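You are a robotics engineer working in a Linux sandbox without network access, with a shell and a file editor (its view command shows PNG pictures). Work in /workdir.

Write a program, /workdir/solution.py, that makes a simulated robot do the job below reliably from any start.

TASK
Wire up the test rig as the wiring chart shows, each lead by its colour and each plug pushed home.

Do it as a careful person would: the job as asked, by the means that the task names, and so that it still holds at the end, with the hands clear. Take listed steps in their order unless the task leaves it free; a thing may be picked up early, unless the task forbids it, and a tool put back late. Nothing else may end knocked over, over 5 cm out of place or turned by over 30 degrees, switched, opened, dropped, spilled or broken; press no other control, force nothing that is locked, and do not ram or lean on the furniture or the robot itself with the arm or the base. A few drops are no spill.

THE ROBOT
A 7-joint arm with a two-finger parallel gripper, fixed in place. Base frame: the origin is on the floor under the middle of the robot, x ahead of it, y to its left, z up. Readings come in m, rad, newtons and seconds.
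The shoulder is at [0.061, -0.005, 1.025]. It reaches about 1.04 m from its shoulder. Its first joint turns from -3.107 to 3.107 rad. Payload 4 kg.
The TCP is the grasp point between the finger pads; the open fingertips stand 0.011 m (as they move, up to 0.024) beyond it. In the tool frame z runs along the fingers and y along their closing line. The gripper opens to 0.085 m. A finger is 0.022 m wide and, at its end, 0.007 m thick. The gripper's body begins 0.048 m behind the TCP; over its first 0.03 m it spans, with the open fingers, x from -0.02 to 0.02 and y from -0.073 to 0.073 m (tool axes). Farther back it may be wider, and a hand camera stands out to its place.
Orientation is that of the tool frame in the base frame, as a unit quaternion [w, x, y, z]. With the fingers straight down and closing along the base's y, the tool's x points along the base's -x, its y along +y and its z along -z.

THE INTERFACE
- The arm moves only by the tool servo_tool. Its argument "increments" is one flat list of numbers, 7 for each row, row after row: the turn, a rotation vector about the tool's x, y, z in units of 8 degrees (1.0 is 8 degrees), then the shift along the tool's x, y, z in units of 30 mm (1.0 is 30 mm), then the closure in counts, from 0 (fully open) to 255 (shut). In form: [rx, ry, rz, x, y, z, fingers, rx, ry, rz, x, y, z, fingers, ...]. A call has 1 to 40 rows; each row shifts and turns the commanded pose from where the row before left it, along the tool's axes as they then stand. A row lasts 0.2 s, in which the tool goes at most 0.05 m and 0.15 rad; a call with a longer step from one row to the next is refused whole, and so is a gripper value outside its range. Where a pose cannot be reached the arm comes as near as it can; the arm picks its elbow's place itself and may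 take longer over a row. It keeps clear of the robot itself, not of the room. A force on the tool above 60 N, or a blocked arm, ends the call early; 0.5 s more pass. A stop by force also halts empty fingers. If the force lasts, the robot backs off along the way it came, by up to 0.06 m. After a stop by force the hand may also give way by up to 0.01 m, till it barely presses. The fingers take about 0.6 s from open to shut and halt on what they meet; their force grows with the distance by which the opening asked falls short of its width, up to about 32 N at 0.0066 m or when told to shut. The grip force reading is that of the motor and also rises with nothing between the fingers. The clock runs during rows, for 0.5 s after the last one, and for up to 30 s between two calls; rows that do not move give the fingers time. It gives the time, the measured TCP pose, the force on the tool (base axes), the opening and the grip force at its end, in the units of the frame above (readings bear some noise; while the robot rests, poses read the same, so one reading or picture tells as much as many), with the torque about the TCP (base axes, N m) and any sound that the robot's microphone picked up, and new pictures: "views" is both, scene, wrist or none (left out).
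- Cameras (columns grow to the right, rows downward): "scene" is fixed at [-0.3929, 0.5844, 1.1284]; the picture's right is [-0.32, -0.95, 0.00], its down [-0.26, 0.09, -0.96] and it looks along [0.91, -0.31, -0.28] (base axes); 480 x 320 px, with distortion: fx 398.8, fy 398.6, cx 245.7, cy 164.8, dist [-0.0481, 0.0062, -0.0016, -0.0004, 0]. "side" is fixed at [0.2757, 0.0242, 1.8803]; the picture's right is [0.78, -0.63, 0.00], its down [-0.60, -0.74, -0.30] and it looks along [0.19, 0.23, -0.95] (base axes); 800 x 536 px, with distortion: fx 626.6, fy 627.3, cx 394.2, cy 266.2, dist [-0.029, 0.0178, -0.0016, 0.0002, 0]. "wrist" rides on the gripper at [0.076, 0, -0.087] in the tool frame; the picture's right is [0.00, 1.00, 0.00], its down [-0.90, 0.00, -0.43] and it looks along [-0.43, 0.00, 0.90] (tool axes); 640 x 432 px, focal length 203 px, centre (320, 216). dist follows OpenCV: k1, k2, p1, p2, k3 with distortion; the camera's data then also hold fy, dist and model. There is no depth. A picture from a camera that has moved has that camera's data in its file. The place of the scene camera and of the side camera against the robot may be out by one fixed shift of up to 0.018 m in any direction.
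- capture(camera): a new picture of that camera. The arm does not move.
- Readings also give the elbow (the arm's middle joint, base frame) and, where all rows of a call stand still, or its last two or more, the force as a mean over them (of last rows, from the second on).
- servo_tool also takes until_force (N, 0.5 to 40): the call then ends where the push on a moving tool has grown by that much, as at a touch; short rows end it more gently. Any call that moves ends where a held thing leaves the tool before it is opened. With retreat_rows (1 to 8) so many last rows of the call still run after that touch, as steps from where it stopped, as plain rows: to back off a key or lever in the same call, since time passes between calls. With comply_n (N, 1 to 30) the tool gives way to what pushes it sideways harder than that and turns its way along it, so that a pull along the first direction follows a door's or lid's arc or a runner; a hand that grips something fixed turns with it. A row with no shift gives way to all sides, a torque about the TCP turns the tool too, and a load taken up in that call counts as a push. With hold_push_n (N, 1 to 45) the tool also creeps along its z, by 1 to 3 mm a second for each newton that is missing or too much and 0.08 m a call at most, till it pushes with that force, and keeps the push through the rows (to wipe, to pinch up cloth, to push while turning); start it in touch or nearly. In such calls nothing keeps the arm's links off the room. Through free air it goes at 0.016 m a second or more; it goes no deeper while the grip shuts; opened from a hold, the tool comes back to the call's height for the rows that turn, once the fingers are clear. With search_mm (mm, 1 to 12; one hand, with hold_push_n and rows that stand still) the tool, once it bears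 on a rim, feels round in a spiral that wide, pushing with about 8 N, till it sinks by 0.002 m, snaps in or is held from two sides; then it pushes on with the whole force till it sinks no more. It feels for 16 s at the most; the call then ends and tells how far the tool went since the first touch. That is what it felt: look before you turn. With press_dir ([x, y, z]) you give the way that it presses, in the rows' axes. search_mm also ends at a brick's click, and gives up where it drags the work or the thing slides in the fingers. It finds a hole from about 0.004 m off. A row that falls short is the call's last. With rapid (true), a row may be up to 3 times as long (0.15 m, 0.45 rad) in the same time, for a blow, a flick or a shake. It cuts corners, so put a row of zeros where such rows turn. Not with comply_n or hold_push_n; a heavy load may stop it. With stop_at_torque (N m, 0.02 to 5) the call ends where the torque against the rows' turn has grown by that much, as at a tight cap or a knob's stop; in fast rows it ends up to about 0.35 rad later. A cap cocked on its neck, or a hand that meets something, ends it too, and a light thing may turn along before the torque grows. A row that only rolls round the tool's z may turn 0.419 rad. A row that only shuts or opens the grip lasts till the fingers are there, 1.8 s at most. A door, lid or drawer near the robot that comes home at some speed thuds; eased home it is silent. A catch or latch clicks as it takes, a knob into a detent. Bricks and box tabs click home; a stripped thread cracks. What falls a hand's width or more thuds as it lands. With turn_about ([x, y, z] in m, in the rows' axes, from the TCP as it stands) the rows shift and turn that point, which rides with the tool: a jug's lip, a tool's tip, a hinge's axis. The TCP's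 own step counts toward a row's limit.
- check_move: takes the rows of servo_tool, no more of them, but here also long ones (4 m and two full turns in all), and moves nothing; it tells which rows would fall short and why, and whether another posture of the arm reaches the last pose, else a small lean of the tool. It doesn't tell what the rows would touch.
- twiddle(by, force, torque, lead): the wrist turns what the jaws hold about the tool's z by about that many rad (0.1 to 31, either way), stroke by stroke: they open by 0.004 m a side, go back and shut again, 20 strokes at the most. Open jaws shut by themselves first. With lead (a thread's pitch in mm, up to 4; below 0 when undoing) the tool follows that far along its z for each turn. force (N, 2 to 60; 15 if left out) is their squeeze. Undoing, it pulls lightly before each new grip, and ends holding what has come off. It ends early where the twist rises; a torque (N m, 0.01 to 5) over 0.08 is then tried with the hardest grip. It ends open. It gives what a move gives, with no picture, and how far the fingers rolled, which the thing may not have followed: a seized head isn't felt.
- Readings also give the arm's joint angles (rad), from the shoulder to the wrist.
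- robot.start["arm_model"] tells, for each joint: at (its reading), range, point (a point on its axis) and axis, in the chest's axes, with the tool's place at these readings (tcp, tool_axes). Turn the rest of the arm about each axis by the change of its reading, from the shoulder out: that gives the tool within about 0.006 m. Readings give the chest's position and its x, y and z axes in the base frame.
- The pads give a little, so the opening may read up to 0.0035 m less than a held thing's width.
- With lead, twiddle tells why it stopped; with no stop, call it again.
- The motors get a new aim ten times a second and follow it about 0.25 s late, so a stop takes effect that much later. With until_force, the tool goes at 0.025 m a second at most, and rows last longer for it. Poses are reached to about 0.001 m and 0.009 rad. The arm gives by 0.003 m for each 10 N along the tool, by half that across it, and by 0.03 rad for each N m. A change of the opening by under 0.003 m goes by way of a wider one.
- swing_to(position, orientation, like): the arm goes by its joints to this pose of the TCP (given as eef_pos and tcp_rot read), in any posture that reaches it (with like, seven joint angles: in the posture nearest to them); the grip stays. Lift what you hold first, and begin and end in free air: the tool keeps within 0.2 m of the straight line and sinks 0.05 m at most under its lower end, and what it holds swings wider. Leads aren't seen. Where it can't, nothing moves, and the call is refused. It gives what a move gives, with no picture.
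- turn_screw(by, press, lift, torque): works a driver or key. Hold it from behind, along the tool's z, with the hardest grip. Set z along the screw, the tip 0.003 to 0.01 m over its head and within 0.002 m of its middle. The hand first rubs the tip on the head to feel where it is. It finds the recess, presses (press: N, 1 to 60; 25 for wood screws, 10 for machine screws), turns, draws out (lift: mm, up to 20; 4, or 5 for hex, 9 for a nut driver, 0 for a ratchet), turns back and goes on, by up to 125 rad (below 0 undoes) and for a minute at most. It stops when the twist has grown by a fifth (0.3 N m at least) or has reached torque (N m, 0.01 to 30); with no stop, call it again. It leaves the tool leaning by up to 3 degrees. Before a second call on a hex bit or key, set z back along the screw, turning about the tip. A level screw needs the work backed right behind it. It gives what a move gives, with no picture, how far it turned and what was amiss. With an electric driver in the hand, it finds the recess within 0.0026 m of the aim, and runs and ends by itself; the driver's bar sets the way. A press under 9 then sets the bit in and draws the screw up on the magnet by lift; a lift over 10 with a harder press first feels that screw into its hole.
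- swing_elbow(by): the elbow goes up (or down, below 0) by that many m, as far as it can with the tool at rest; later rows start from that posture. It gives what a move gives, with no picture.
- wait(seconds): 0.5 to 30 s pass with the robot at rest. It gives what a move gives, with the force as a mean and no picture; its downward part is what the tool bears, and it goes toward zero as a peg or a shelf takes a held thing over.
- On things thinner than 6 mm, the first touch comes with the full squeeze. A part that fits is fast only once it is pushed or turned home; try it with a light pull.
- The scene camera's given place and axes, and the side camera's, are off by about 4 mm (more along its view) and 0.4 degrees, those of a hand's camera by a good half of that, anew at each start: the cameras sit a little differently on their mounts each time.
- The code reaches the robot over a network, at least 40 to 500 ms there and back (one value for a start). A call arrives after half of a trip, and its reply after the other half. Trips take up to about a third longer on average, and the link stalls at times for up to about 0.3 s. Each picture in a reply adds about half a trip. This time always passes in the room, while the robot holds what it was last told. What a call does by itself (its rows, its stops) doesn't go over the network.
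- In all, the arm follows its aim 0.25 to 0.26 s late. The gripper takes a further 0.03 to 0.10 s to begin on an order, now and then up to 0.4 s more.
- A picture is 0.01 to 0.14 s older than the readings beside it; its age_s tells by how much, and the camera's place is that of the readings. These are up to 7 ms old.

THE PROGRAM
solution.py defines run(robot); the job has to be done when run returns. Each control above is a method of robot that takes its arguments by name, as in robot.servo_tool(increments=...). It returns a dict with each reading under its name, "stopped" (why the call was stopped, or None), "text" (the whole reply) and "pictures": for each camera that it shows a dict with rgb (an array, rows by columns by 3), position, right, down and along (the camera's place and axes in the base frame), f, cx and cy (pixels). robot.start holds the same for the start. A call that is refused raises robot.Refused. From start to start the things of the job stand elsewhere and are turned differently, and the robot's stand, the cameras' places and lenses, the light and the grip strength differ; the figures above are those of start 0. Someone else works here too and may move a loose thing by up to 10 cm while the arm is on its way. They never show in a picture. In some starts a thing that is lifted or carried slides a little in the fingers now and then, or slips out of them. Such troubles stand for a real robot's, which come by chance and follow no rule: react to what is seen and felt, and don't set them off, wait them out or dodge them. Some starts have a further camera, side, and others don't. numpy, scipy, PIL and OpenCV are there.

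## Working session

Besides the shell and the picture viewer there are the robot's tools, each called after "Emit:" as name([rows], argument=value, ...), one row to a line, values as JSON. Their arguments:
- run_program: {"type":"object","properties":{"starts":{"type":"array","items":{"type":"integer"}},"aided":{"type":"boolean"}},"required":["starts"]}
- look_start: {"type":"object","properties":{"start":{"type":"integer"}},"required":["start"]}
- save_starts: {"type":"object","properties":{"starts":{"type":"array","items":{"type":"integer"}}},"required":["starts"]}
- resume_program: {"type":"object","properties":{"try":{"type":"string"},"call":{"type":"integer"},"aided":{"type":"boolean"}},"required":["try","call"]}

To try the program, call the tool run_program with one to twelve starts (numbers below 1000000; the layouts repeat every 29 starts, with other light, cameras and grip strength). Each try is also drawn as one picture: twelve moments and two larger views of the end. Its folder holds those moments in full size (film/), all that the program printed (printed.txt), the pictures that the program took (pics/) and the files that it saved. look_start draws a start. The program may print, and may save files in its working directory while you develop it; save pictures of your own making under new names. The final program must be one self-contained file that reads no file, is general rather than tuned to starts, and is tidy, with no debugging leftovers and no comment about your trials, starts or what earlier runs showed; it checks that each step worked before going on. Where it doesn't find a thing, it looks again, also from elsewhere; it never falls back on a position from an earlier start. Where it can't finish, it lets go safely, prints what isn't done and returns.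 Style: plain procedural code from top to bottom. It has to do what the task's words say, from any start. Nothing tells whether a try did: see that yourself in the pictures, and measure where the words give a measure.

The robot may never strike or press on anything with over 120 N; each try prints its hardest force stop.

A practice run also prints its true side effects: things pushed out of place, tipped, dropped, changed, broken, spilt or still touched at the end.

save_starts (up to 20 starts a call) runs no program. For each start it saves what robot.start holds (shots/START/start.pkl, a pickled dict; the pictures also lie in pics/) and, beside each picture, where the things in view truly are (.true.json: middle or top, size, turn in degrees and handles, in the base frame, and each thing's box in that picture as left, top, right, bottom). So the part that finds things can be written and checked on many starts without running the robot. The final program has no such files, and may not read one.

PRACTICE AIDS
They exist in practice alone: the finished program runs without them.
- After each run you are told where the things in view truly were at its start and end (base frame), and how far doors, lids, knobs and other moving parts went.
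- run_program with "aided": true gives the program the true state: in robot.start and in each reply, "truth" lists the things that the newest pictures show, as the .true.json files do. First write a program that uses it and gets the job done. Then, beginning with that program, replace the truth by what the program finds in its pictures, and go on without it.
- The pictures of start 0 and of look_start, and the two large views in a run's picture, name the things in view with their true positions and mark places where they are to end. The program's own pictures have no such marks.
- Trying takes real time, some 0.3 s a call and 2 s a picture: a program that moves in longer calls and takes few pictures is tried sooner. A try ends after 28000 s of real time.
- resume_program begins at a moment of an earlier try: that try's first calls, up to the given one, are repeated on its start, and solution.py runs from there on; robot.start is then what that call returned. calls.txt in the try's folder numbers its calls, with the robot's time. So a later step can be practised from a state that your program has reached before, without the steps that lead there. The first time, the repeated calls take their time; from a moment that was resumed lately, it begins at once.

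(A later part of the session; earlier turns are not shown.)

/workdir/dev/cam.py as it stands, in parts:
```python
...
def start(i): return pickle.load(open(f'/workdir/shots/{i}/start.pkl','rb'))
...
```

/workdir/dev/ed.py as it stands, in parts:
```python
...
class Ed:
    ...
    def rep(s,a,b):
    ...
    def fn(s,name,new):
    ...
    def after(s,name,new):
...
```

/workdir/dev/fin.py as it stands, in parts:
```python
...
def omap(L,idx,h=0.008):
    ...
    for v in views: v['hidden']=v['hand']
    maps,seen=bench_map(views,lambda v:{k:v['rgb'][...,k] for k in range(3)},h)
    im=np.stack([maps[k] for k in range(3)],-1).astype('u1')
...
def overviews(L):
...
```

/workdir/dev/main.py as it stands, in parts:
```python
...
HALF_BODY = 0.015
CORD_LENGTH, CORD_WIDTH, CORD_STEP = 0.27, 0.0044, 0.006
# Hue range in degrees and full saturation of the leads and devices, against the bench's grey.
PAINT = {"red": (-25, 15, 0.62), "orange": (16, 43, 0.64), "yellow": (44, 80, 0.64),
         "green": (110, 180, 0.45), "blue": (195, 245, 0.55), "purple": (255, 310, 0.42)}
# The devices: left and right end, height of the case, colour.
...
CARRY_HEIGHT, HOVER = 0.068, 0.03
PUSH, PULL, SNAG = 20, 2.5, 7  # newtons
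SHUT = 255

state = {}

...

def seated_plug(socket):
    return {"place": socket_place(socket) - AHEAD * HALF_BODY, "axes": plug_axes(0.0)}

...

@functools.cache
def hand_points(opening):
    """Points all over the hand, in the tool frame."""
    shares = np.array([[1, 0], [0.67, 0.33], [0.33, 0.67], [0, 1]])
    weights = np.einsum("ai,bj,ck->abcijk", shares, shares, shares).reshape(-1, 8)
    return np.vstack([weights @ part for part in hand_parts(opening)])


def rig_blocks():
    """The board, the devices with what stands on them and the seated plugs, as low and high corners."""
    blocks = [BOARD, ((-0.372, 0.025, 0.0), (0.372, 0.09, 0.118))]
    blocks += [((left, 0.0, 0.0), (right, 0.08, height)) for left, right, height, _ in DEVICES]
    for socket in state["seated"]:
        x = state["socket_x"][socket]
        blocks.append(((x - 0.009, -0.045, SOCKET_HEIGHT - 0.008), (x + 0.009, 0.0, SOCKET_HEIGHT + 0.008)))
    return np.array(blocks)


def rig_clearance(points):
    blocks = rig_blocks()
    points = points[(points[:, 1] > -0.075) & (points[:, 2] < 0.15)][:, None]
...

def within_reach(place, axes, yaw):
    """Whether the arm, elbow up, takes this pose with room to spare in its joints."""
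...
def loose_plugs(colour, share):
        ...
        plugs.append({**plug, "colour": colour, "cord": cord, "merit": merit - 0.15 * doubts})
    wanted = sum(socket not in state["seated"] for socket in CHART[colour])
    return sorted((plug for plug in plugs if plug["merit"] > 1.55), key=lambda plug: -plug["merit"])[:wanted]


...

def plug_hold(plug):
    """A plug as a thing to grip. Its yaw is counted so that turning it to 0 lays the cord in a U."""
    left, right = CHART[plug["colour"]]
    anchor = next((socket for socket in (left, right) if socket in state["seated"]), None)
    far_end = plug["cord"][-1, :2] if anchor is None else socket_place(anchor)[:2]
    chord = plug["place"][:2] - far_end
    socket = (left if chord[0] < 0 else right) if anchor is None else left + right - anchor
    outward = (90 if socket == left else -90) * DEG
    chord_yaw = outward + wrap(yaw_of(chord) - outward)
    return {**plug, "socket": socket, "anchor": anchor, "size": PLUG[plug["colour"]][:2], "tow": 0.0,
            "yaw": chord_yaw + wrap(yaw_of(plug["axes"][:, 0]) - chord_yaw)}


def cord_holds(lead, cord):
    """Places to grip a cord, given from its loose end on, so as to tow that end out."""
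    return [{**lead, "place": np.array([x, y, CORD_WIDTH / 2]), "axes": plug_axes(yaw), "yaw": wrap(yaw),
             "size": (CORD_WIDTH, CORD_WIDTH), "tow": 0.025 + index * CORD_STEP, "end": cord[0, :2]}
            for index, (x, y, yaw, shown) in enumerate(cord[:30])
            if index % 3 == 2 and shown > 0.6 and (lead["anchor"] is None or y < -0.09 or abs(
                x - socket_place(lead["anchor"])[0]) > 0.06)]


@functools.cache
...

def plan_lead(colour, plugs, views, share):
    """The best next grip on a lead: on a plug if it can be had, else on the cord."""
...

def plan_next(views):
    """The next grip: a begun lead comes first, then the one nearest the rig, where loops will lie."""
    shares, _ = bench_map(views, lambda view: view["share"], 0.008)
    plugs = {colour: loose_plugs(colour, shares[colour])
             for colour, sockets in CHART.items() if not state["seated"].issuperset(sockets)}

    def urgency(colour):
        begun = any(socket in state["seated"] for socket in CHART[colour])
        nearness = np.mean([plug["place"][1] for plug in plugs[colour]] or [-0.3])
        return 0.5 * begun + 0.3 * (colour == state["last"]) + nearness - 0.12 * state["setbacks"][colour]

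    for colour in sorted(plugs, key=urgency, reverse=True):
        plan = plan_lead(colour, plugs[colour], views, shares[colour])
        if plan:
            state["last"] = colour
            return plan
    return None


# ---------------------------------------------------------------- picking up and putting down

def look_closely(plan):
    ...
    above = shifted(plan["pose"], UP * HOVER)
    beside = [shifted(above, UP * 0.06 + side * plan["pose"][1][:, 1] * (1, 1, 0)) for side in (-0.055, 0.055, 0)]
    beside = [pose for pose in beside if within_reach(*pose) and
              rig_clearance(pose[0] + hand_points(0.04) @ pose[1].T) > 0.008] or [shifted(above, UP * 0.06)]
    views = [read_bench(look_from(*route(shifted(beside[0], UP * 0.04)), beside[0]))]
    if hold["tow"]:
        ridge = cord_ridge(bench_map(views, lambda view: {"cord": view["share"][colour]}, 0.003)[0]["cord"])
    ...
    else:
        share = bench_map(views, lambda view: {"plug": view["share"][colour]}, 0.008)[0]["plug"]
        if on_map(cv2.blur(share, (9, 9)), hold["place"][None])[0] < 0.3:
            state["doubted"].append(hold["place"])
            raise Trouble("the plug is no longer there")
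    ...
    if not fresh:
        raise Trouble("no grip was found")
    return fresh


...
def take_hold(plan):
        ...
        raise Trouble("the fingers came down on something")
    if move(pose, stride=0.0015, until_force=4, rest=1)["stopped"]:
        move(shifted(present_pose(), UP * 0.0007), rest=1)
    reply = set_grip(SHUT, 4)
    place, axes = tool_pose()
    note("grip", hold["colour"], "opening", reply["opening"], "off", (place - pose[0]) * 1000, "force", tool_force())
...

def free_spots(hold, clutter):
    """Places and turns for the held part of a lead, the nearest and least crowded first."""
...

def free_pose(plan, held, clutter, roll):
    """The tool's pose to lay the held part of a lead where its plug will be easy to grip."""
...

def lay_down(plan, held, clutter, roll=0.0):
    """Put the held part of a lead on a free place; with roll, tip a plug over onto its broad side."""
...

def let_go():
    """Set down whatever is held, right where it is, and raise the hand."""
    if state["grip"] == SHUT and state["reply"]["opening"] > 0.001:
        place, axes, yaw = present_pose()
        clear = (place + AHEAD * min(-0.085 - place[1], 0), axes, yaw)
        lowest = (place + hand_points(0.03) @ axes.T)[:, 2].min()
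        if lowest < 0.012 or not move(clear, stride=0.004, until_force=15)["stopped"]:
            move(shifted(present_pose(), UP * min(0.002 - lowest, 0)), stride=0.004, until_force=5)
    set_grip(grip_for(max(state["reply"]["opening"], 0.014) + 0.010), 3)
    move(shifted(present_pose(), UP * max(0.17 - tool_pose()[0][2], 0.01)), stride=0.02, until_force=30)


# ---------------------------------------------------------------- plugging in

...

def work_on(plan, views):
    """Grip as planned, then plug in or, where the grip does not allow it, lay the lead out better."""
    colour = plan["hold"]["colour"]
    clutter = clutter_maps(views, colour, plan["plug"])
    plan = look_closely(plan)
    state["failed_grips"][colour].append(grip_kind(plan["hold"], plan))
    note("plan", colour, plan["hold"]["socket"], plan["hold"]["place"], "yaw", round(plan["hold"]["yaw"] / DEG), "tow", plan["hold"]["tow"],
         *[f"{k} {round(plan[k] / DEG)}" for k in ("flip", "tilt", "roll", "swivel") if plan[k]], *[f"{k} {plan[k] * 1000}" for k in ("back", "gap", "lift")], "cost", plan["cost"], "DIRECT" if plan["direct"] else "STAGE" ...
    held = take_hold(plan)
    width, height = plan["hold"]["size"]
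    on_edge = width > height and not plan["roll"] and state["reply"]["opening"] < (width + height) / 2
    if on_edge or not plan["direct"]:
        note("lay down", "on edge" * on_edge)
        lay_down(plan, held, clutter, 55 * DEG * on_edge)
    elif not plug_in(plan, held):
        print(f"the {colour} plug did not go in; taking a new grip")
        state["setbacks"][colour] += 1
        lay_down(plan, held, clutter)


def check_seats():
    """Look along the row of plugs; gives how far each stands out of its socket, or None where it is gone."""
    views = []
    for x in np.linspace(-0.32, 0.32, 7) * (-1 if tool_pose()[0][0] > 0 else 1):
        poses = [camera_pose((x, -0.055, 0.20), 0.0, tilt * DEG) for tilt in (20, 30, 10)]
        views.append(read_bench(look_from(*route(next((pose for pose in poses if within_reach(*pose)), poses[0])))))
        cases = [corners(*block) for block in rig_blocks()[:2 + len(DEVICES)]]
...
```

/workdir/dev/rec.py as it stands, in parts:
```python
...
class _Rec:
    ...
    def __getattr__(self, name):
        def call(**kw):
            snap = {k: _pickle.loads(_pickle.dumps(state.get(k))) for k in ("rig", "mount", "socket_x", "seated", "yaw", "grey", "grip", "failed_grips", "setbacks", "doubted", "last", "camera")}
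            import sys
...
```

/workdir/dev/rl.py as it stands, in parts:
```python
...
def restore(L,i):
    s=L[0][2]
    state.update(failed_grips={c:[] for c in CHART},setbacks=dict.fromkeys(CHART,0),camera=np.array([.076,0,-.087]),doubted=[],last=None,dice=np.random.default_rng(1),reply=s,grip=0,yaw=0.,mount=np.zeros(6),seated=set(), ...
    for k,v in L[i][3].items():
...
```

View /workdir/v/a.png

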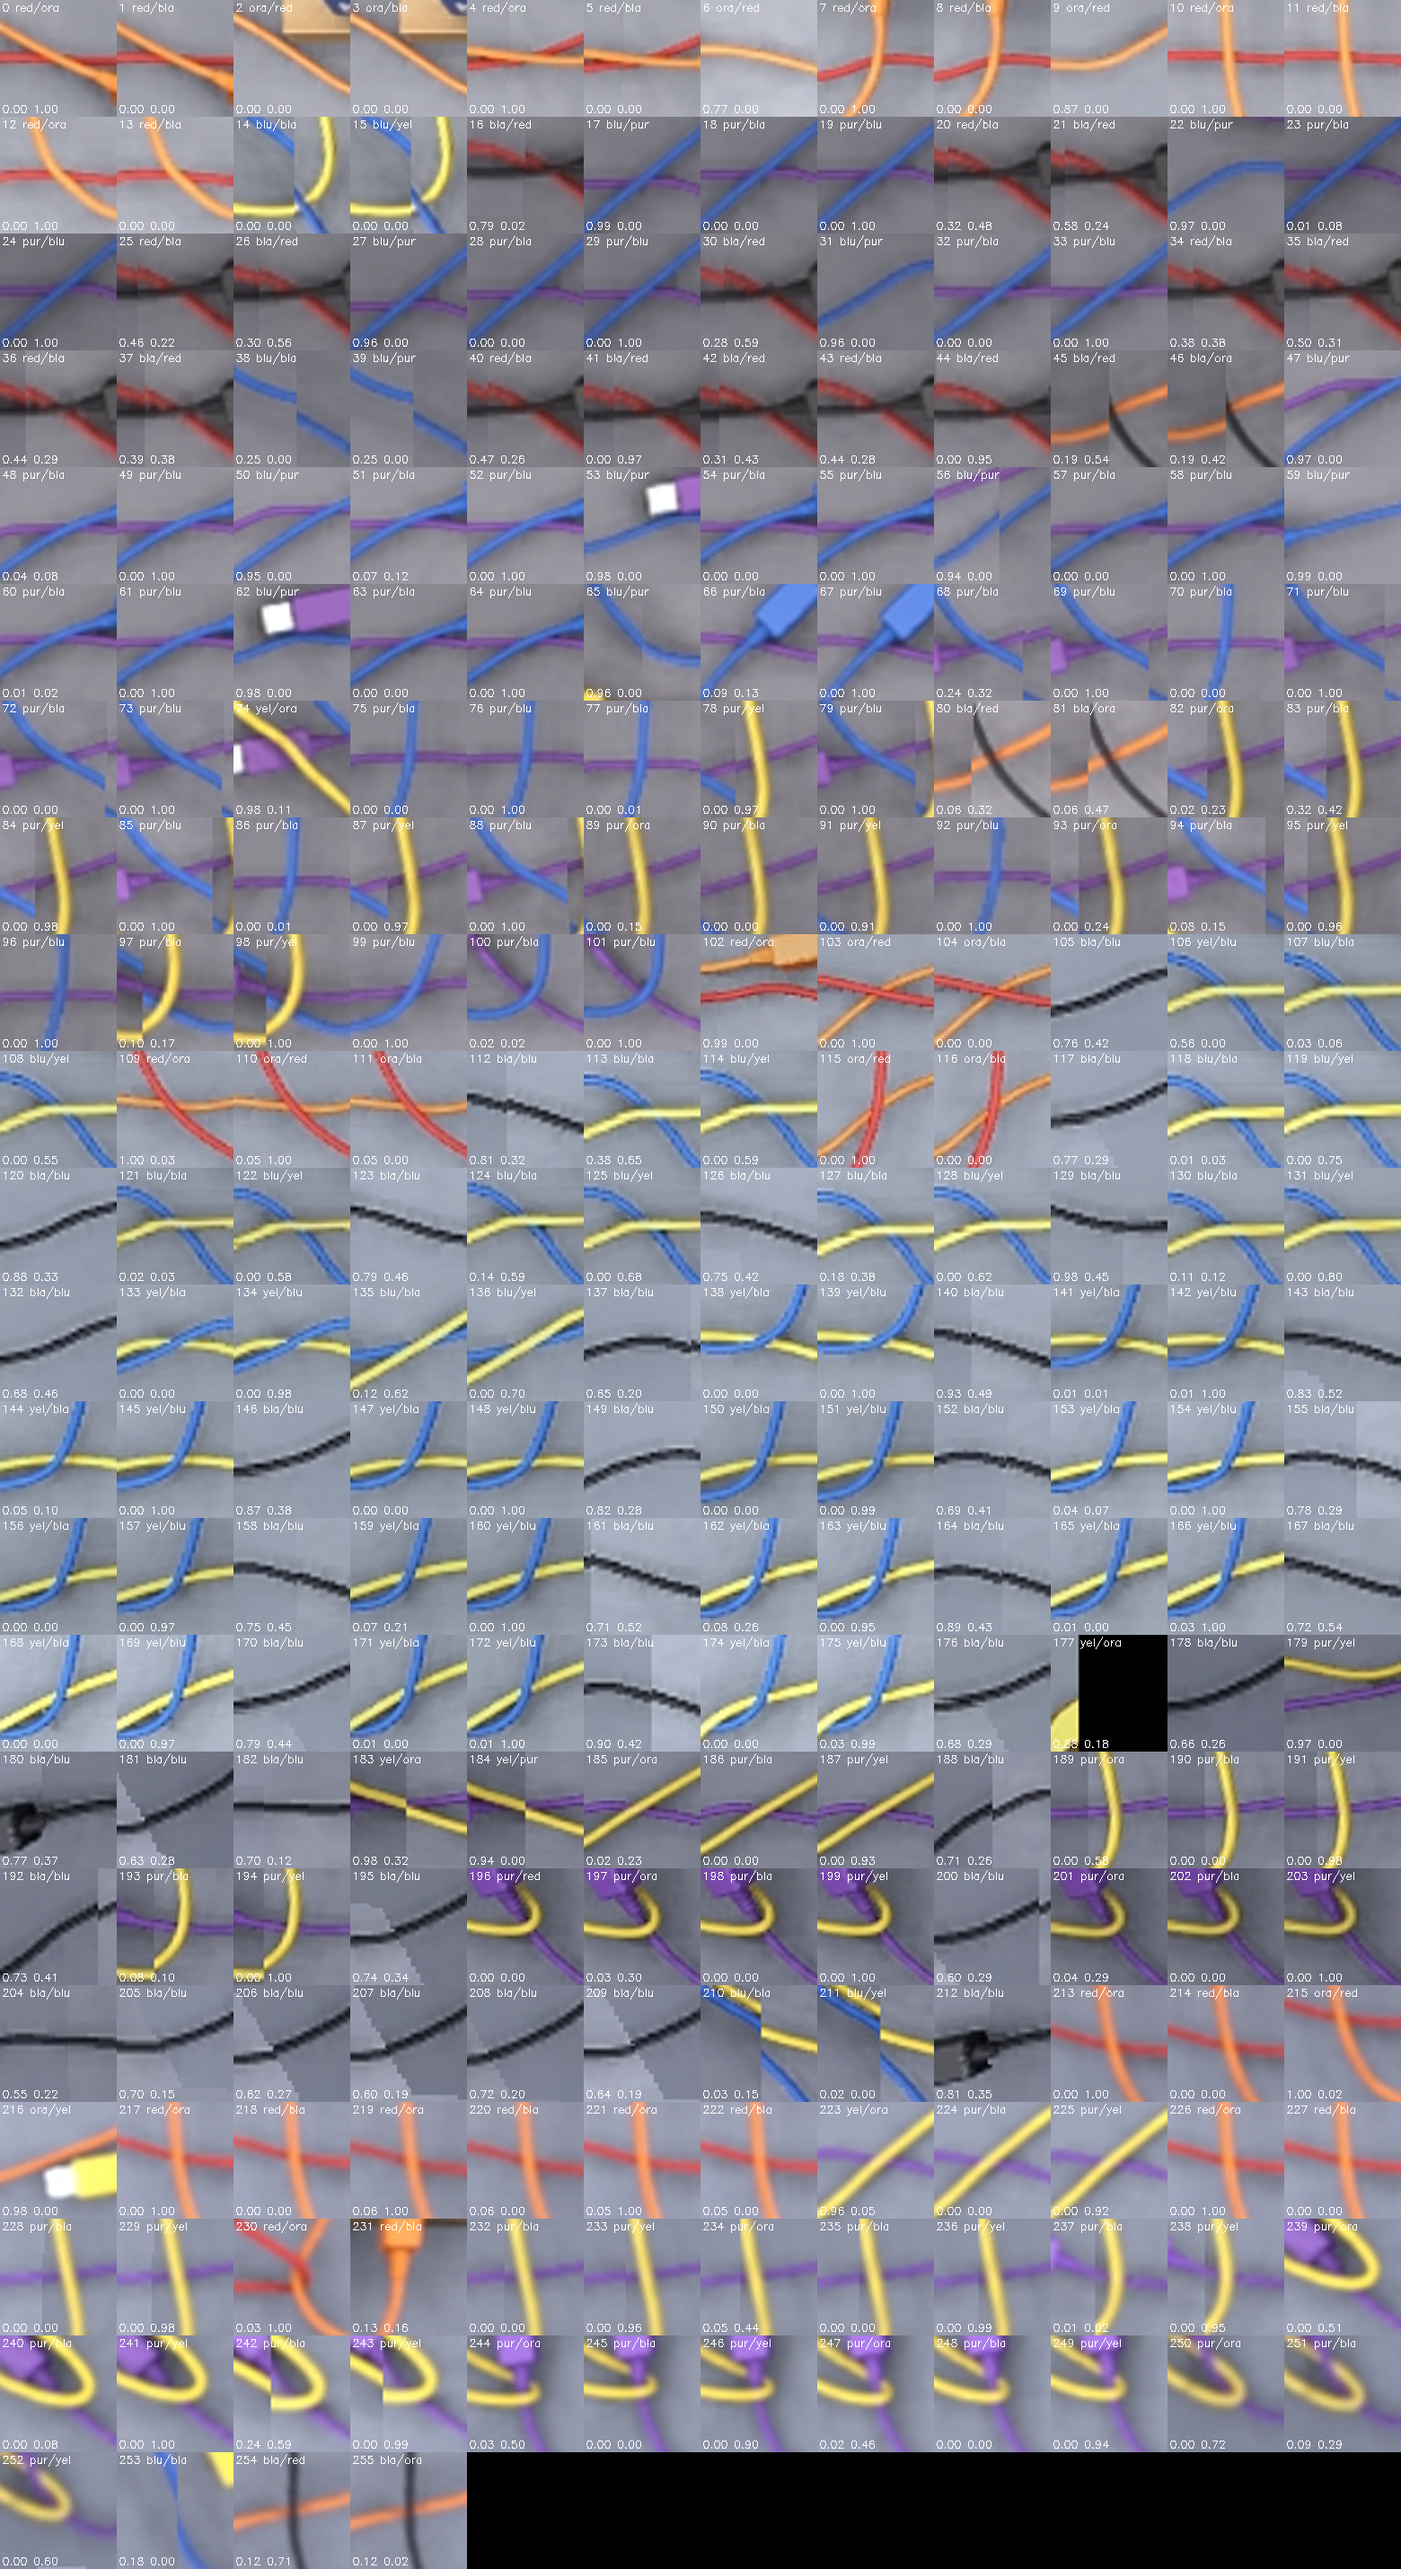

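```bash
cd /workdir/dev && cp main.py main_v1.py && cat > p1.py <<'E'
from ed import Ed
with Ed() as e:
    e.rep('''CORD_LENGTH, CORD_WIDTH, CORD_STEP = 0.27, 0.0044, 0.006
''','''CORD_LENGTH, CORD_WIDTH, CORD_STEP = 0.27, 0.0044, 0.006
LEAD_LENGTH = 0.32  # between the middles of its plugs
LOOP_DEPTH = 0.165  # how far a lead that is plugged in hangs out over the bench
''')
    e.rep('''PUSH, PULL, SNAG = 20, 2.5, 7  # newtons
''','''PUSH, PULL, SNAG = 20, 2.5, 5  # newtons
TIP_OVER = 55 * DEG  # as far as the hand can roll with a plug just above the bench
''')
    e.after('seated_plug','''
def anchors(colour):
    """The sockets in which a lead already sits."""
    return [socket for socket in CHART[colour] if socket in state["seated"]]


def loop_depth(colour, points):
    """How deep points lie in the patch of bench that a lead's loop takes up; below zero outside it."""
    left, right = state["socket_x"][list(CHART[colour])]
    x = (points[..., 0] - (left + right) / 2) / ((right - left) / 2 + 0.025)
    return 1 - (x ** 4 + (points[..., 1] / LOOP_DEPTH) ** 4) ** 0.25


def depth_in_loops(points):
    """The greatest depth of any of these points in the loop of any finished lead."""
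    return max((loop_depth(colour, points).max(initial=-1) for colour in CHART if len(anchors(colour)) == 2), default=-1)
''')
    e.after('within_reach','''
def fits(pose, opening, margin):
    """Whether the arm reaches a pose with the hand this far clear of the rig."""
    return within_reach(*pose) and rig_clearance(pose[0] + hand_points(opening) @ pose[1].T) > margin
''')
    e.fn('bench_map','''
@functools.cache
def map_grid(height):
    size = np.round((MAP_HIGH - MAP_LOW) / MAP_STEP).astype(int)
    return plane(np.r_[MAP_LOW, height], RIGHT, AHEAD, size, MAP_STEP).astype(np.float32)


def bench_map(views, layer, height):
    """Layers of the views as maps of the bench, each part taken from the nearest view that shows it."""
    grid = map_grid(height)
    layers, nearest = {}, np.full(grid.shape[:2], np.inf)
    for view in views:
        pixels = project(view, grid)
        distance = np.linalg.norm(grid - view["place"].astype(np.float32), axis=-1)
        better = (sample((~view["hidden"]).astype(np.float32), pixels) > 0.99) & (distance < nearest)
        nearest[better] = distance[better]
        for name, image in layer(view).items():
            layers[name] = np.where(better, sample(image.astype(np.float32), pixels), layers.get(name, np.float32(0)))
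    return layers, np.isfinite(nearest)
''')
    e.rep('''    wanted = sum(socket not in state["seated"] for socket in CHART[colour])
    return sorted((plug for plug in plugs if plug["merit"] > 1.55), key=lambda plug: -plug["merit"])[:wanted]
''','''    plugs = sorted((plug for plug in plugs if plug["merit"] > 1.55), key=lambda plug: -plug["merit"])
    return plugs[:2 - len(anchors(colour))]


def cord_from_socket(socket, views, share):
    """What shows of a cord that leaves a seated plug, given from its loose end on."""
    boot = seated_plug(socket)["place"] - AHEAD * 0.025
    camera = min((view["place"] for view in views), key=lambda place: abs(place[0] - boot[0]))
    cord = trace_cord(cord_ridge(share), camera + (boot - camera) * camera[2] / (camera[2] - boot[2]), np.pi)
    return cord[:np.argmax(np.cumsum(cord[:, 3] - 0.5)) + 1][::-1] + (0, 0, np.pi, 0)


def course_of(plug):
    """Points from a plug's front along its cord."""
    body = plug["place"] + np.arange(0.011, -0.02, -CORD_STEP)[:, None] * plug["axes"][:, 0]
    return np.vstack([body[:, :2], plug["cord"][:, :2]])


def hidden_by(course, share, other_share):
    """The points of a course at which its own colour gives way to that of another lead."""
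    steps = course[:-1, None] + np.diff(course, axis=0)[:, None] * np.linspace(0, 1, 6)[:, None]
    own = on_map(cv2.dilate(share, disc(1)), steps)
    return steps[(own < 0.55 * np.median(own)) & (on_map(cv2.dilate(other_share, disc(3)), steps) > 0.6)]


def near(points, others, within):
    """For each point, whether one of the others is that near."""
    return (np.linalg.norm(points[:, None] - others, axis=-1) < within).any(1)


def read_leads(views):
    """The unfinished leads: their loose plugs, the points that they cover and the leads that lie on them."""
    shares, _ = bench_map(views, lambda view: view["share"], 0.008)
    leads = {}
    for colour in CHART:
        if len(anchors(colour)) < 2:
            plugs = loose_plugs(colour, shares[colour])
            points = [course_of(plug)[np.r_[np.ones(6), plug["cord"][:, 3]] > 0.4] for plug in plugs]
            leads[colour] = {"plugs": plugs, "share": shares[colour], "under": {},
                             "points": np.vstack([np.empty((0, 2))] + points)}
    for colour, other in itertools.permutations(CHART, 2):
        for plug in leads[colour]["plugs"] if colour in leads else []:
            gaps = hidden_by(course_of(plug), shares[colour], shares[other])
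            if other in leads:
                gaps = gaps[near(gaps, leads[other]["points"], 0.007)]
            else:
                gaps = gaps[(loop_depth(other, gaps) > -0.15) & (colour != "black")]
            if len(gaps):
                leads[colour]["under"][other] = gaps
    # Black looks broken at any crossing, so there the coloured lead decides.
    for colour in leads:
        if "black" in leads[colour]["under"] and "black" in leads:
            leads["black"]["under"].pop(colour, None)
    return leads
''')
    e.fn('plug_hold','''
def plug_hold(plug):
    """A plug as a thing to grip. Its yaw is counted so that turning it to 0 lays the cord in a U."""
    left, right = CHART[plug["colour"]]
    anchor = next(iter(anchors(plug["colour"])), None)
    far_end = plug["cord"][-1, :2] + 0.025 * plug_axes(plug["cord"][-1, 2])[:2, 0]
    if anchor is not None:
        far_end = socket_place(anchor)[:2] - (0, 0.04)
    chord = plug["place"][:2] - far_end
    socket = (left if chord[0] < 0 else right) if anchor is None else left + right - anchor
    outward = (90 if socket == left else -90) * DEG
    chord_yaw = outward + wrap(yaw_of(chord) - outward)
    return {**plug, "socket": socket, "anchor": anchor, "size": PLUG[plug["colour"]][:2], "tow": 0.0,
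            "end": plug["place"][:2], "far_end": far_end,
            "yaw": chord_yaw + wrap(yaw_of(plug["axes"][:, 0]) - chord_yaw)}
''')
    e.fn('cord_holds','''
def cord_holds(lead, cord):
    """Places to grip a cord, given from its loose end on, so as to tow that end out."""
    return [{**lead, "place": np.array([x, y, CORD_WIDTH / 2]), "axes": plug_axes(yaw + np.pi), "yaw": wrap(yaw + np.pi),
             "size": (CORD_WIDTH, CORD_WIDTH), "tow": 0.025 + index * CORD_STEP}
            for index, (x, y, yaw, shown) in enumerate(cord[:30])
            if index % 3 == 2 and shown > 0.6 and (lead["anchor"] is None or y < -0.09 or abs(
                x - socket_place(lead["anchor"])[0]) > 0.06)]
''')
    e.fn('plan_lead','''
# ---------------------------------------------------------------- choosing what to do next

def harm_map(colour, wanted, leads):
    """A map of the harm that a lead does by lying there, above all in the way of the wanted one."""
    grid = map_grid(0.0)
    harm = np.zeros(grid.shape[:2], np.float32)
    for other in CHART.keys() - {colour}:
        weight = 1.0 if other == wanted or anchors(other) else 0.05
        harm += weight * np.clip(loop_depth(other, grid) / 0.15 + 1, 0, 3).astype(np.float32)
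        taken = np.zeros_like(harm)
        for point in leads[other]["points"] if other in leads else []:
            cv2.circle(taken, np.round((point - MAP_LOW) / MAP_STEP).astype(int).tolist(), 15, 1.0, -1)
        harm += (3.0 if other == wanted else 0.6) * cv2.GaussianBlur(taken, (0, 0), 5)
    return harm


def towards(starts, goal, most):
    """The points reached by going from each start toward the goal, by at most this far."""
    ways = goal - starts
    return starts + ways * np.minimum(most / (np.linalg.norm(ways, axis=-1, keepdims=True) + 1e-6), 1)


def free_spots(hold, harm):
    """Places to draw the held part of a lead to, each with its cost, best first.

    A loose lead is drawn taut, so that it comes to lie on the line from there to its far end.
    """
    spots = np.array(list(itertools.product(np.arange(-0.42, 0.425, 0.015), np.arange(-0.27, -0.10, 0.015))))
    way, span = (np.linalg.norm(spots - hold[name], axis=1) for name in ("end", "far_end"))
    landing = towards(spots, hold["end"], hold["tow"])
    if hold["anchor"] is None:
        length = LEAD_LENGTH - hold["tow"]
        cost = 80 * np.maximum(length + 0.012 - span, 0)
    else:
        length = 0.04
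        cost = 500 * np.maximum(span + hold["tow"] - 0.85 * CORD_LENGTH, 0)
        cost += 6 * np.linalg.norm(spots - socket_place(hold["socket"])[:2] - (0, -0.12), axis=1)
    cost += 8 * way + 200 * np.maximum(hold["tow"] + (0.05 if hold["tow"] else 0.015) - way, 0)
    cost += 100 * np.maximum(landing[:, 1] + 0.09, 0) + 30 * np.maximum(-0.24 - spots[:, 1], 0)
    for end, extent in ((landing, hold["tow"] + 0.05), (towards(spots, hold["far_end"], length), length)):
        cost += on_map(harm, np.linspace(spots, end, 24)).mean(0) * extent / 0.014
    cost += state["dice"].random(len(spots)) * min(state["setbacks"][hold["colour"]] / 2, 2)
    return [(cost[index], np.r_[spots[index], hold["size"][1] / 2]) for index in np.argsort(cost)]


def trailing_cost(hold):
    """How badly the far end of a loose lead fares when this end is plugged in: pushed, or drawn under a loop."""
    boot = socket_place(hold["socket"])[:2] - (0, 0.06)
    path = np.linspace(hold["far_end"], towards(boot, hold["far_end"], 0.25), 12)
    return 15 * max(0.27 - np.linalg.norm(hold["far_end"] - boot), 0) + 20 * np.clip(depth_in_loops(path) + 0.1, 0, 0.3)


def plan_lead(colour, wanted, leads, views, shove):
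    """The best next grip on a lead, to plug it in or to shove it aside: on a plug if it can be had, else on the cord."""
    lead, harm, plans = leads[colour], harm_map(colour, wanted, leads), []
    options = [(plug, [plug_hold(plug)] + cord_holds(plug_hold(plug), plug["cord"])) for plug in lead["plugs"]]
    if anchors(colour) and not options:
        anchor, = anchors(colour)
        cord = cord_from_socket(anchor, views, lead["share"])
        end = {"colour": colour, "anchor": anchor, "socket": sum(CHART[colour]) - anchor,
               "end": cord[0, :2], "far_end": socket_place(anchor)[:2] - (0, 0.04)}
        options = [(None, cord_holds(end, cord))]
    for plug, holds in options:
        if shove and anchors(colour) and plug:
            gaps = np.vstack([gaps for other, gaps in lead["under"].items() if other not in leads])
            beyond = np.flatnonzero(near(course_of(plug), gaps, 0.01)).max(initial=0) * CORD_STEP
            holds = [hold for hold in holds if hold["tow"] > beyond]
        plan = plan_grip(holds, clutter_maps(views, colour, plug))
        if plan:
            hold = plan["hold"]
            if shove:
                plan["cost"] = plan["cost"] / 2 + free_spots(hold, harm)[0][0] + 8 * (depth_in_loops(hold["place"]) > 0)
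            elif hold["anchor"] is None:
                plan["cost"] += trailing_cost(hold)
            plans.append({**plan, "plug": plug, "harm": harm, "shove": shove})
    return min(plans, key=lambda plan: plan["cost"], default=None)


def in_the_way(colour, leads):
    """The leads to shove aside before this one is plugged in, lest they get hooked; the topmost first.

    They are those that lie on it or where its loop will lie, and the lead itself if it lies under a loop.
    """
    lead = leads[colour]
    names = [name for name, other in leads.items() if name != colour and not anchors(name) and
             (name in lead["under"] or (loop_depth(colour, other["points"]) > 0).any())]
    names.sort(key=lambda name: len(leads[name]["under"]))
    if lead["under"].keys() - leads.keys() or not anchors(colour) and depth_in_loops(lead["points"]) > 0.05:
        names.append(colour)
    return [name for name in names if state["shoves"][name] < 4]
''')
    e.fn('plan_next','''
def plan_next(views):
    """The next grip: a begun lead comes first, then one with little in its way, near the rig."""
    leads = read_leads(views)
    obstacles = {colour: in_the_way(colour, leads) for colour in leads}
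    note("leads", *[f"{c}:{len(l['plugs'])}" + "".join(" <" + o for o in l["under"]) + "".join(" !" + o for o in obstacles[c]) + ";" for c, l in leads.items()])

    def urgency(colour):
        nearness = np.mean([plug["place"][1] for plug in leads[colour]["plugs"]] or [-0.3])
        bother = sum(1 + 2 * (name != colour and bool(leads[name]["under"])) for name in obstacles[colour])
        return (len(anchors(colour)) + 0.3 * (colour == state["last"]) + nearness - 0.3 * bother
                - 0.15 * state["setbacks"][colour])

    for colour in sorted(leads, key=urgency, reverse=True):
        for name, shove in [(name, True) for name in obstacles[colour]] + [(colour, False)]:
            plan = plan_lead(name, colour, leads, views, shove)
            if plan:
                state["last"] = colour
                return plan
    return None
''')
    e.rep('''    beside = [shifted(above, UP * 0.06 + side * plan["pose"][1][:, 1] * (1, 1, 0)) for side in (-0.055, 0.055, 0)]
    beside = [pose for pose in beside if within_reach(*pose) and
              rig_clearance(pose[0] + hand_points(0.04) @ pose[1].T) > 0.008] or [shifted(above, UP * 0.06)]
    views = [read_bench(look_from(*route(shifted(beside[0], UP * 0.04)), beside[0]))]
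''','''    beside = [shifted(above, plug_axes(above[2]) @ (-back, side, 0.06))
              for back, side in ((0.04, 0.055), (0.04, -0.055), (0, 0.085), (0, -0.085), (0.04, 0))]
    beside = next((pose for pose in beside if fits(pose, 0.04, 0.008)), shifted(above, UP * 0.06))
    views = [read_bench(look_from(*route(shifted(beside, UP * 0.04)), beside))]
''')
    e.rep('''        share = bench_map(views, lambda view: {"plug": view["share"][colour]}, 0.008)[0]["plug"]
        if on_map(cv2.blur(share, (9, 9)), hold["place"][None])[0] < 0.3:
''','''        maps, shown = bench_map(views, lambda view: {"plug": view["share"][colour]}, 0.008)
        if on_map(cv2.blur(np.maximum(maps["plug"], ~shown), (9, 9)), hold["place"][None])[0] < 0.3:
''')
    e.rep('''        raise Trouble("no grip was found")
    return fresh
''','''        raise Trouble("no grip was found")
    return {**plan, **fresh}
''')
    e.rep('''    if move(pose, stride=0.0015, until_force=4, rest=1)["stopped"]:
        move(shifted(present_pose(), UP * 0.0007), rest=1)
    reply = set_grip(SHUT, 4)
''','''    move(pose, stride=0.0015, until_force=4, rest=3)
    while np.linalg.norm(tool_force()) > 2:
        note("bears", tool_force(), (tool_pose()[0] - pose[0]) * 1000)
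        if tool_pose()[0][2] > pose[0][2] + 0.002:
            raise Trouble("the fingers bear on something")
        move(shifted(present_pose(), UP * 0.001), rest=3)
    reply = set_grip(SHUT, 4)
''')
    # drop the old free_spots (second definition)
    i=e.t.index('def free_spots(hold, clutter):');j=e.t.index('def free_pose(')
    e.t=e.t[:i]+e.t[j:]
    e.fn('free_pose','''
def laying_pose(plan, held, spot, turn, roll):
    """The tool's pose that has the held part at a spot, turned and rolled, or as near as the bench allows."""
    _, axes, yaw = plan["pose"]
    axes = turn_z(turn) @ axes
    axes = Rotation.from_rotvec(axes @ held["axes"][:, 0] * roll).as_matrix() @ axes
    place = spot + UP * 0.001 - axes @ held["place"]
    lowest = (place + hand_points(plan["hold"]["size"][0] + 0.006) @ axes.T)[:, 2].min()
    return place + UP * max(0.0015 - lowest, 0), axes, yaw + turn


def choose_laying(plan, held, clutter, rolls):
    """The spot, turn and roll at which to lay the held part of a lead so that its plug is easy to grip."""
    hold, options = plan["hold"], []
    for spot_cost, spot in free_spots(hold, plan["harm"]):
        if options and (spot_cost > min(options)[0] or len(options) > 120):
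            break
        straight = wrap(yaw_of(spot[:2] - hold["far_end"]) - hold["yaw"]) if hold["anchor"] is None else 0.0
        facing = np.clip(hold["yaw"] + straight, -60 * DEG, 60 * DEG) - hold["yaw"]
        turns = {straight, straight / 2, 0.0} if hold["tow"] else {straight, (straight + facing) / 2, facing}
        for turn, (rank, roll) in itertools.product(turns, enumerate(rolls)):
            if not fits(laying_pose(plan, held, spot, turn, roll), plan["opening"], 0.01):
                continue
            cost = spot_cost + 2 * abs(turn - straight) + 8 * rank
            if not hold["tow"] and not plan["shove"]:
                then = {**hold, "place": spot, "axes": plug_axes(hold["yaw"] + turn), "yaw": hold["yaw"] + turn}
                regrip = plan_grip([then], clutter, direct_only=True)
                cost += regrip["cost"] if regrip else 20
            options.append((cost, len(options), (spot, turn, roll)))
    if not options:
        raise Trouble("there is no free place for the lead")
    note("lay at", min(options)[2], "cost", min(options)[0], len(options))
    return min(options)[2]
''')
    e.fn('lay_down','''
def lay_down(plan, held, clutter, rolls=(0.0,)):
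    """Put the held part of a lead on a free place; a roll tips a plug over onto its broad side."""
    spot, turn, roll = choose_laying(plan, held, clutter, rolls)
    pose = laying_pose(plan, held, spot, turn, roll)
    aloft = spot + UP * (CARRY_HEIGHT - spot[2]) - plug_axes(plan["hold"]["yaw"] + turn)[:, 0] * 0.012
    lift_clear(held)
    carry(*route(laying_pose(plan, held, aloft, turn, 0.0)))
    if roll:
        # Rolling farther in the air takes the rest of the lead along, which would else twist the plug back.
        farther = [laying_pose(plan, held, aloft + UP * 0.015, turn, roll * share) for share in (1.7, 1.5, 1.3)]
        note("farther", [fits(pose, 0.02, 0.01) for pose in farther])
        carry(*[pose for pose in farther if fits(pose, 0.02, 0.01)][:1], laying_pose(plan, held, aloft, turn, roll))
    carry(shifted(pose, UP * 0.008))
    move(pose, stride=0.002, until_force=3)
    set_grip(grip_for(plan["hold"]["size"][0] + 0.006 if roll else plan["opening"]), 3)
    place, axes, yaw = present_pose()
    move((place - axes[:, 2] * 0.03, axes, yaw), stride=0.008)
    move(shifted(present_pose(), UP * 0.1))
    state["failed_grips"][plan["hold"]["colour"]].clear()
''')
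    e.fn('work_on','''
def work_on(plan, views):
    """Grip as planned, then plug in or, where that is not yet possible, lay the lead out better."""
    colour = plan["hold"]["colour"]
    clutter = clutter_maps(views, colour, plan["plug"])
    plan = look_closely(plan)
    state["failed_grips"][colour].append(grip_kind(plan["hold"], plan))
    note("plan", colour, plan["hold"]["socket"], plan["hold"]["place"], "yaw", round(plan["hold"]["yaw"] / DEG), "tow", plan["hold"]["tow"], *[f"{k} {round(plan[k] / DEG)}" for k in ("flip", "tilt", "roll", "swivel") if plan[k]], *[f"{k} {plan[k] * 1000}" for k in ("back", "gap", "lift")], "cost", plan["cost"], "SHOVE for " + str(state["last"]) if plan["shove"] else "DIRECT" if plan["direct"] else "STAGE")
    held = take_hold(plan)
    width, height = plan["hold"]["size"]
    if plan["shove"]:
        state["shoves"][colour] += 1
        lay_down(plan, held, clutter)
    elif width > height and not plan["roll"] and state["reply"]["opening"] < (width + height) / 2:
        print(f"the {colour} plug lies on its narrow side; tipping it over")
        state["setbacks"][colour] += 0.5
        state["roll"] *= -1
        lay_down(plan, held, clutter, (state["roll"], -state["roll"]))
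    elif not plan["direct"]:
        state["setbacks"][colour] += 0.5
        lay_down(plan, held, clutter)
    elif not plug_in(plan, held):
        print(f"the {colour} plug did not go in; taking a new grip")
        state["setbacks"][colour] += 1
        lay_down(plan, held, clutter)
''')
    e.fn('run','''
def press_again(socket, gap):
    """Grip a plug that stands out of its socket and push it home."""
    width = PLUG[LEAD_AT[socket]][0]
    axes = plug_axes(0.0) @ lean(24 * DEG)
    plug = seated_plug(socket)["place"] - AHEAD * gap
    pose = (plug - UP * 0.001 - axes[:, 2] * finger_reach(width)[1], axes, 0.0)
    state["grip"] = grip_for(width + 0.012)
    move(*route(shifted(pose, UP * 0.08 - AHEAD * 0.02)), shifted(pose, UP * HOVER), rest=2)
    settle(shifted(pose, UP * HOVER))
    if move(pose, stride=0.003, until_force=4)["stopped"] or abs(set_grip(SHUT, 4)["opening"] - width) > 0.0015:
        raise Trouble("the plug in the socket could not be gripped")
    place, axes = tool_pose()
    if not push_home({"place": axes.T @ (plug - place)}, 2):
        raise Trouble("the plug does not go home")
    leave_seated(socket)


def mend_seats():
    """Strike off the plugs that have come out and push home those that stand out; gives whether all was well."""
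    faults = {socket: gap for socket, gap in check_seats().items() if gap is None or gap > 0.0015}
    for socket, gap in faults.items():
        print(f"the plug in {SOCKETS[socket][0]} has come {'out' if gap is None else 'loose'}")
        state["seated"].remove(socket)
        state["shoves"][LEAD_AT[socket]] = 0
    for socket, gap in faults.items():
        if gap is not None:
            press_again(socket, gap)
    return not faults


def wire_up():
    """Work on one plug after another until all are seen to be home; gives whether they are."""
    troubled = False
    for _ in range(ROUNDS):
        colour = None
        try:
            if len(state["seated"]) == len(SOCKETS):
                if mend_seats():
                    return True
                continue
            if troubled and state["seated"]:
                mend_seats()
            views = survey_bench(wander=troubled)
            plan = plan_next(views)
            troubled = not plan
            if plan:
                colour = plan["hold"]["colour"]
                work_on(plan, views)
        except (Trouble, state["robot"].Refused) as trouble:
            print(f"{colour or 'no'} lead in hand: {trouble}")
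            if colour:
                state["setbacks"][colour] += 1
            troubled = True
            let_go()
    return False


def fresh_state(robot, camera, shoulder):
    return {"robot": robot, "reply": robot.start, "grip": 0, "yaw": 0.0, "camera": camera, "base_shoulder": shoulder,
            "mount": np.zeros(6), "grey": np.full(3, 128.0), "socket_x": np.array([x for _, x in SOCKETS]),
            "seated": set(), "doubted": [], "last": None, "roll": TIP_OVER, "dice": np.random.default_rng(1),
            "failed_grips": {colour: [] for colour in CHART},
            "setbacks": dict.fromkeys(CHART, 0), "shoves": dict.fromkeys(CHART, 0)}


def run(robot):
    place, axes = base_pose(robot.start)
    camera = axes.T @ (robot.start["pictures"]["wrist"]["position"] - place)
    shoulder = np.array(robot.start["chest position"]) + RIGHT * robot.start["arm_model"]["point"][0][0]
    state.update(fresh_state(robot, camera, shoulder))
    try:
        survey_rig()
        move(shifted(present_pose(), UP * 0.1))
    except (Trouble, robot.Refused) as trouble:
        print(f"Not done: no lead is plugged in, as {trouble}.")
        return
    note("rig", state["rig"], state["shoulder"])
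    done = wire_up()
    let_go()
    survey_bench(0)  # note(
    missing = [SOCKETS[socket][0] for socket in range(len(SOCKETS)) if socket not in state["seated"]]
    print("All twelve plugs are home." if done else f"Not done: {', '.join(missing) or 'the last check of the plugs'}.")
''')
    e.rep('SHUT = 255\n','SHUT = 255\nROUNDS = 45\n')
    e.fn('let_go','''
def let_go():
    """Set down whatever is held, right where it is, and raise the hand."""
    if state["grip"] == SHUT and state["reply"]["opening"] > 0.001:
        place, axes, yaw = present_pose()
        clear = (place + AHEAD * min(-0.085 - place[1], 0), axes, yaw)
        lowest = (place + hand_points(0.03) @ axes.T)[:, 2].min()
        if lowest < 0.012 or not move(clear, stride=0.004, until_force=SNAG)["stopped"]:
            move(shifted(present_pose(), UP * min(0.002 - lowest, 0)), stride=0.004, until_force=SNAG)
    if state["grip"] == SHUT:
        set_grip(grip_for(max(state["reply"]["opening"], 0.014) + 0.010), 3)
    move(shifted(present_pose(), UP * max(0.17 - tool_pose()[0][2], 0.01)), stride=0.02, until_force=30)
''')
E
python3 p1.py && sed -i 's/"doubted", "last", "camera")/"doubted", "last", "camera", "shoves", "roll")/' rec.py && sed -i "s/doubted=\[\],last=None,/doubted=[],last=None,shoves=dict.fromkeys(CHART,0),roll=TIP_OVER,/" rl.py && cat > k5.py <<'E'
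"""offline planner check: run:idx ..."""
from fin import *
import time
T=[]
for a in sys.argv[1:]:
    run,_,ks=a.partition(':');L=load(run);O=overviews(L)
    for k in ks.split(','):
        o=[x for x in O if x[0]<=int(k)][-1]
        im=omap(L,o);restore(L,o[-1]);views=[read_bench(pic(L,j)) for j in o]
        t=time.time();plan=plan_next(views);print(run,o[0],state['last'],plan and plan['shove'],show(plan),'%.1fs'%(time.time()-t))
        f=lambda p:(int(p[0]*1000+500),int(30-p[1]*1000))
        if plan:
            h=plan['hold'];cv2.circle(im,f(h['place']),14,(255,255,255),1)
            if plan['shove'] or not plan['direct']:
                p,ax,_=plan['pose'];held={'place':ax.T@(h['place']-p),'axes':ax.T@h['axes']}
                t=time.time();spot,turn,roll=choose_laying(plan,held,clutter_maps(views,h['colour'],plan['plug']),(0.,))
                cv2.arrowedLine(im,f(h['place']),f(spot),(255,255,255),1,tipLength=.05)
                cv2.line(im,f(spot),f(towards(spot[:2],h['far_end'],LEAD_LENGTH-h['tow'])),(0,255,0),1)
        im=cv2.resize(im,None,fx=.55,fy=.55,interpolation=cv2.INTER_AREA);cv2.putText(im,f'{run[4:]} #{o[0]} for {state["last"]}',(2,186),0,.45,(255,255,255));T.append(im)
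while len(T)%3:T.append(T[0]*0)
save('a.png',np.vstack([np.hstack(T[k:k+3]) for k in range(0,len(T),3)]))
E
python3 k5.py 009_start0:16,100 009_start26:16 009_start10:16,130 009_start12:16,120,250 009_start1:16,130 009_start23:16,60,160,412 007_start0:16 2>&1 | cut -c1-210
```

```text
leads red:2 <orange !orange; orange:2 !red; black:2 !orange !red; yellow:2 !purple !red; blue:2 !yellow !purple !red; purple:2 !yellow;
009_start0 14 red True ('orange', 4, array([-0.159, -0.09 ,  0.007]), -115, 0.0, {'flip': 0, 'tilt': 24, 'roll': 0, 'swivel': 0}, {'back': 0.0, 'gap': 0.007, 'lift': 0.0055, 'direct': 1.0, 'cost': 5.1717}) 2.0s
lay at (array([ 0.09 , -0.24 ,  0.007]), np.float64(-0.01927446383805398), 0.0) cost 3.00593003665937 3
leads red:2 <orange !red; black:2 !red; yellow:2 !purple !red; blue:2 !yellow !purple !red; purple:2 !yellow;
009_start0 80 red True ('red', 1, array([ 0.056, -0.052,  0.007]), -85, 0.0, {'flip': 0, 'tilt': 24, 'roll': 0, 'swivel': 20}, {'back': 0.0, 'gap': 0.007, 'lift': 0.0015, 'direct': 1.0, 'cost': 5.8525}) 1.8s
lay at (array([ 0.285, -0.21 ,  0.007]), np.float64(-0.3375450906650519), 0.0) cost 4.665336651432561 3
leads red:2 <black !orange !black; orange:2; black:2 !orange; yellow:2 !blue !purple; blue:2 !purple; purple:2 <blue !blue;
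009_start26 14 orange False ('orange', 4, array([-0.071, -0.067,  0.007]), -80, 0.0, {'flip': 0, 'tilt': 24, 'roll': 0, 'swivel': 0}, {'back': 0.0, 'gap': 0.007, 'lift': 0.0015, 'direct': 1.0, 'cost': 0.0}) 2.1
leads red:2 !orange; orange:2 !red; black:2 !red !orange !yellow; yellow:2 !orange !purple; blue:2 !orange !yellow !purple; purple:2 !yellow;
009_start10 14 orange True ('red', 0, array([-0.338, -0.154,  0.007]), 90, 0.0, {'flip': 0, 'tilt': 24, 'roll': 0, 'swivel': 0}, {'back': 0.0, 'gap': 0.007, 'lift': 0.0015, 'direct': 1.0, 'cost': 1.5314}) 2.0s
lay at (array([-0.42 , -0.24 ,  0.007]), np.float64(0.18114096301060556), 0.0) cost 1.5314391452396496 3
leads red:2 !red; black:2 !red; blue:2; purple:1 <yellow !purple;
009_start10 126 purple True ('purple', 10, array([ 0.174, -0.123,  0.002]), 91, 0.073, {'flip': 0, 'tilt': 13, 'roll': 0, 'swivel': 0}, {'back': 0.0, 'gap': 0.007, 'lift': 0.0015, 'direct': 0.0, 'cost': 8.9936}
lay at (array([ 0.285, -0.135,  0.002]), 0.0, 0.0) cost 1.9264492814262029 1
leads red:2 !orange; orange:2 !red; black:2 !red !orange !blue; yellow:2 !orange !blue !purple; blue:2 !orange !purple; purple:2 <blue !blue;
009_start12 14 orange True ('red', 1, array([-0.154, -0.13 ,  0.007]), -95, 0.0, {'flip': 0, 'tilt': 24, 'roll': 0, 'swivel': 0}, {'back': 0.0, 'gap': 0.007, 'lift': 0.0015, 'direct': 1.0, 'cost': 0.6408}) 2.0s
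lay at (array([-0.15 , -0.21 ,  0.007]), np.float64(-0.23604084215596277), 0.0) cost 0.6407995006240249 3
leads red:1 !red; black:2; yellow:2 !purple; blue:1 !purple; purple:2 <blue;
009_start12 102 blue True ('purple', 10, array([ 0.083, -0.111,  0.007]), 100, 0.0, {'flip': 0, 'tilt': 30, 'roll': 0, 'swivel': 0}, {'back': 0.0, 'gap': 0.007, 'lift': 0.0015, 'direct': 1.0, 'cost': 4.26}) 1.8
lay at (array([-0.255, -0.24 ,  0.007]), np.float64(0.11473286948499606), 0.0) cost 3.5434170031466423 3
leads black:1; purple:2 <yellow <blue !purple;
009_start12 233 black False ('black', 5, array([ 0.034, -0.257,  0.007]), -130, 0.0, {'flip': 0, 'tilt': 24, 'roll': 0, 'swivel': 0}, {'back': 0.0, 'gap': 0.007, 'lift': 0.0015, 'direct': 1.0, 'cost': 0.0}) 1.3
leads red:2 !orange; orange:2 !red !yellow; black:2 !red !orange !yellow; yellow:2 !orange !purple; blue:2 !orange !yellow !purple; purple:2 !yellow;
009_start1 14 red True ('orange', 2, array([-0.271, -0.047,  0.007]), 90, 0.0, {'flip': 0, 'tilt': 36, 'roll': 0, 'swivel': -20}, {'back': 0.0, 'gap': 0.007, 'lift': 0.0055, 'direct': 1.0, 'cost': 6.3328}) 2.8s
lay at (array([-0.36 , -0.24 ,  0.007]), np.float64(0.4676358473506621), 0.0) cost 2.5040630822033 1
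leads red:2 <orange !red; black:2 !red; blue:2 !purple; purple:2 <yellow !purple;
009_start1 117 red True ('red', 1, array([-0.139, -0.077,  0.007]), -90, 0.0, {'flip': 0, 'tilt': 24, 'roll': 0, 'swivel': 0}, {'back': 0.0, 'gap': 0.007, 'lift': 0.0015, 'direct': 1.0, 'cost': 9.1263}) 1.9s
lay at (array([-0.15 , -0.21 ,  0.007]), np.float64(-0.4107100276916227), 0.0) cost 1.126263003022758 3
leads red:2 !orange; orange:2 <red !red !blue; black:2 !red !orange !blue; yellow:2 !purple !blue; blue:2 <yellow !yellow !purple; purple:2;
009_start23 14 purple False ('purple', 11, array([ 0.423, -0.097,  0.007]), -85, 0.0, {'flip': 0, 'tilt': 24, 'roll': 0, 'swivel': 0}, {'back': 0.0, 'gap': 0.007, 'lift': 0.0015, 'direct': 1.0, 'cost': 0.4339})
leads orange:2 <red !blue !orange; black:2 !orange !blue; yellow:2 !purple !blue; blue:2 <yellow !yellow !purple; purple:2;
009_start23 59 purple False ('purple', 11, array([ 0.424, -0.096,  0.007]), -85, 0.0, {'flip': 0, 'tilt': 24, 'roll': 0, 'swivel': 0}, {'back': 0.0, 'gap': 0.007, 'lift': 0.0015, 'direct': 1.0, 'cost': 0.4449})
leads black:2 !blue; yellow:2 !blue; blue:2 <yellow !yellow !blue;
009_start23 152 blue True ('yellow', 8, array([ 0.263, -0.17 ,  0.007]), -95, 0.0, {'flip': 0, 'tilt': 24, 'roll': 0, 'swivel': 0}, {'back': 0.0, 'gap': 0.007, 'lift': 0.0015, 'direct': 1.0, 'cost': 2.0727}) 1.
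lay at (array([ 0.285, -0.27 ,  0.007]), np.float64(-0.10659032342473829), 0.0) cost 2.07266016395068 3
leads black:2; yellow:1;
009_start23 409 yellow False ('yellow', 8, array([ 0.548, -0.068,  0.002]), 168, 0.199, {'flip': 180, 'tilt': 46, 'roll': 0, 'swivel': 0}, {'back': 0.0, 'gap': 0.004, 'lift': 0.0015, 'direct': 0.0, 'cost': 22.6
lay at (array([ 0.   , -0.105,  0.002]), 0.0, 0.0) cost 63.035775521779655 1
Traceback (most recent call last):
  File "/workdir/dev/k5.py", line 8, in <module>
    o=[x for x in O if x[0]<=int(k)][-1]
      ~~~~~~~~~~~~~~~~~~~~~~~~~~~~~~^^^^
IndexError: list index out of range
```

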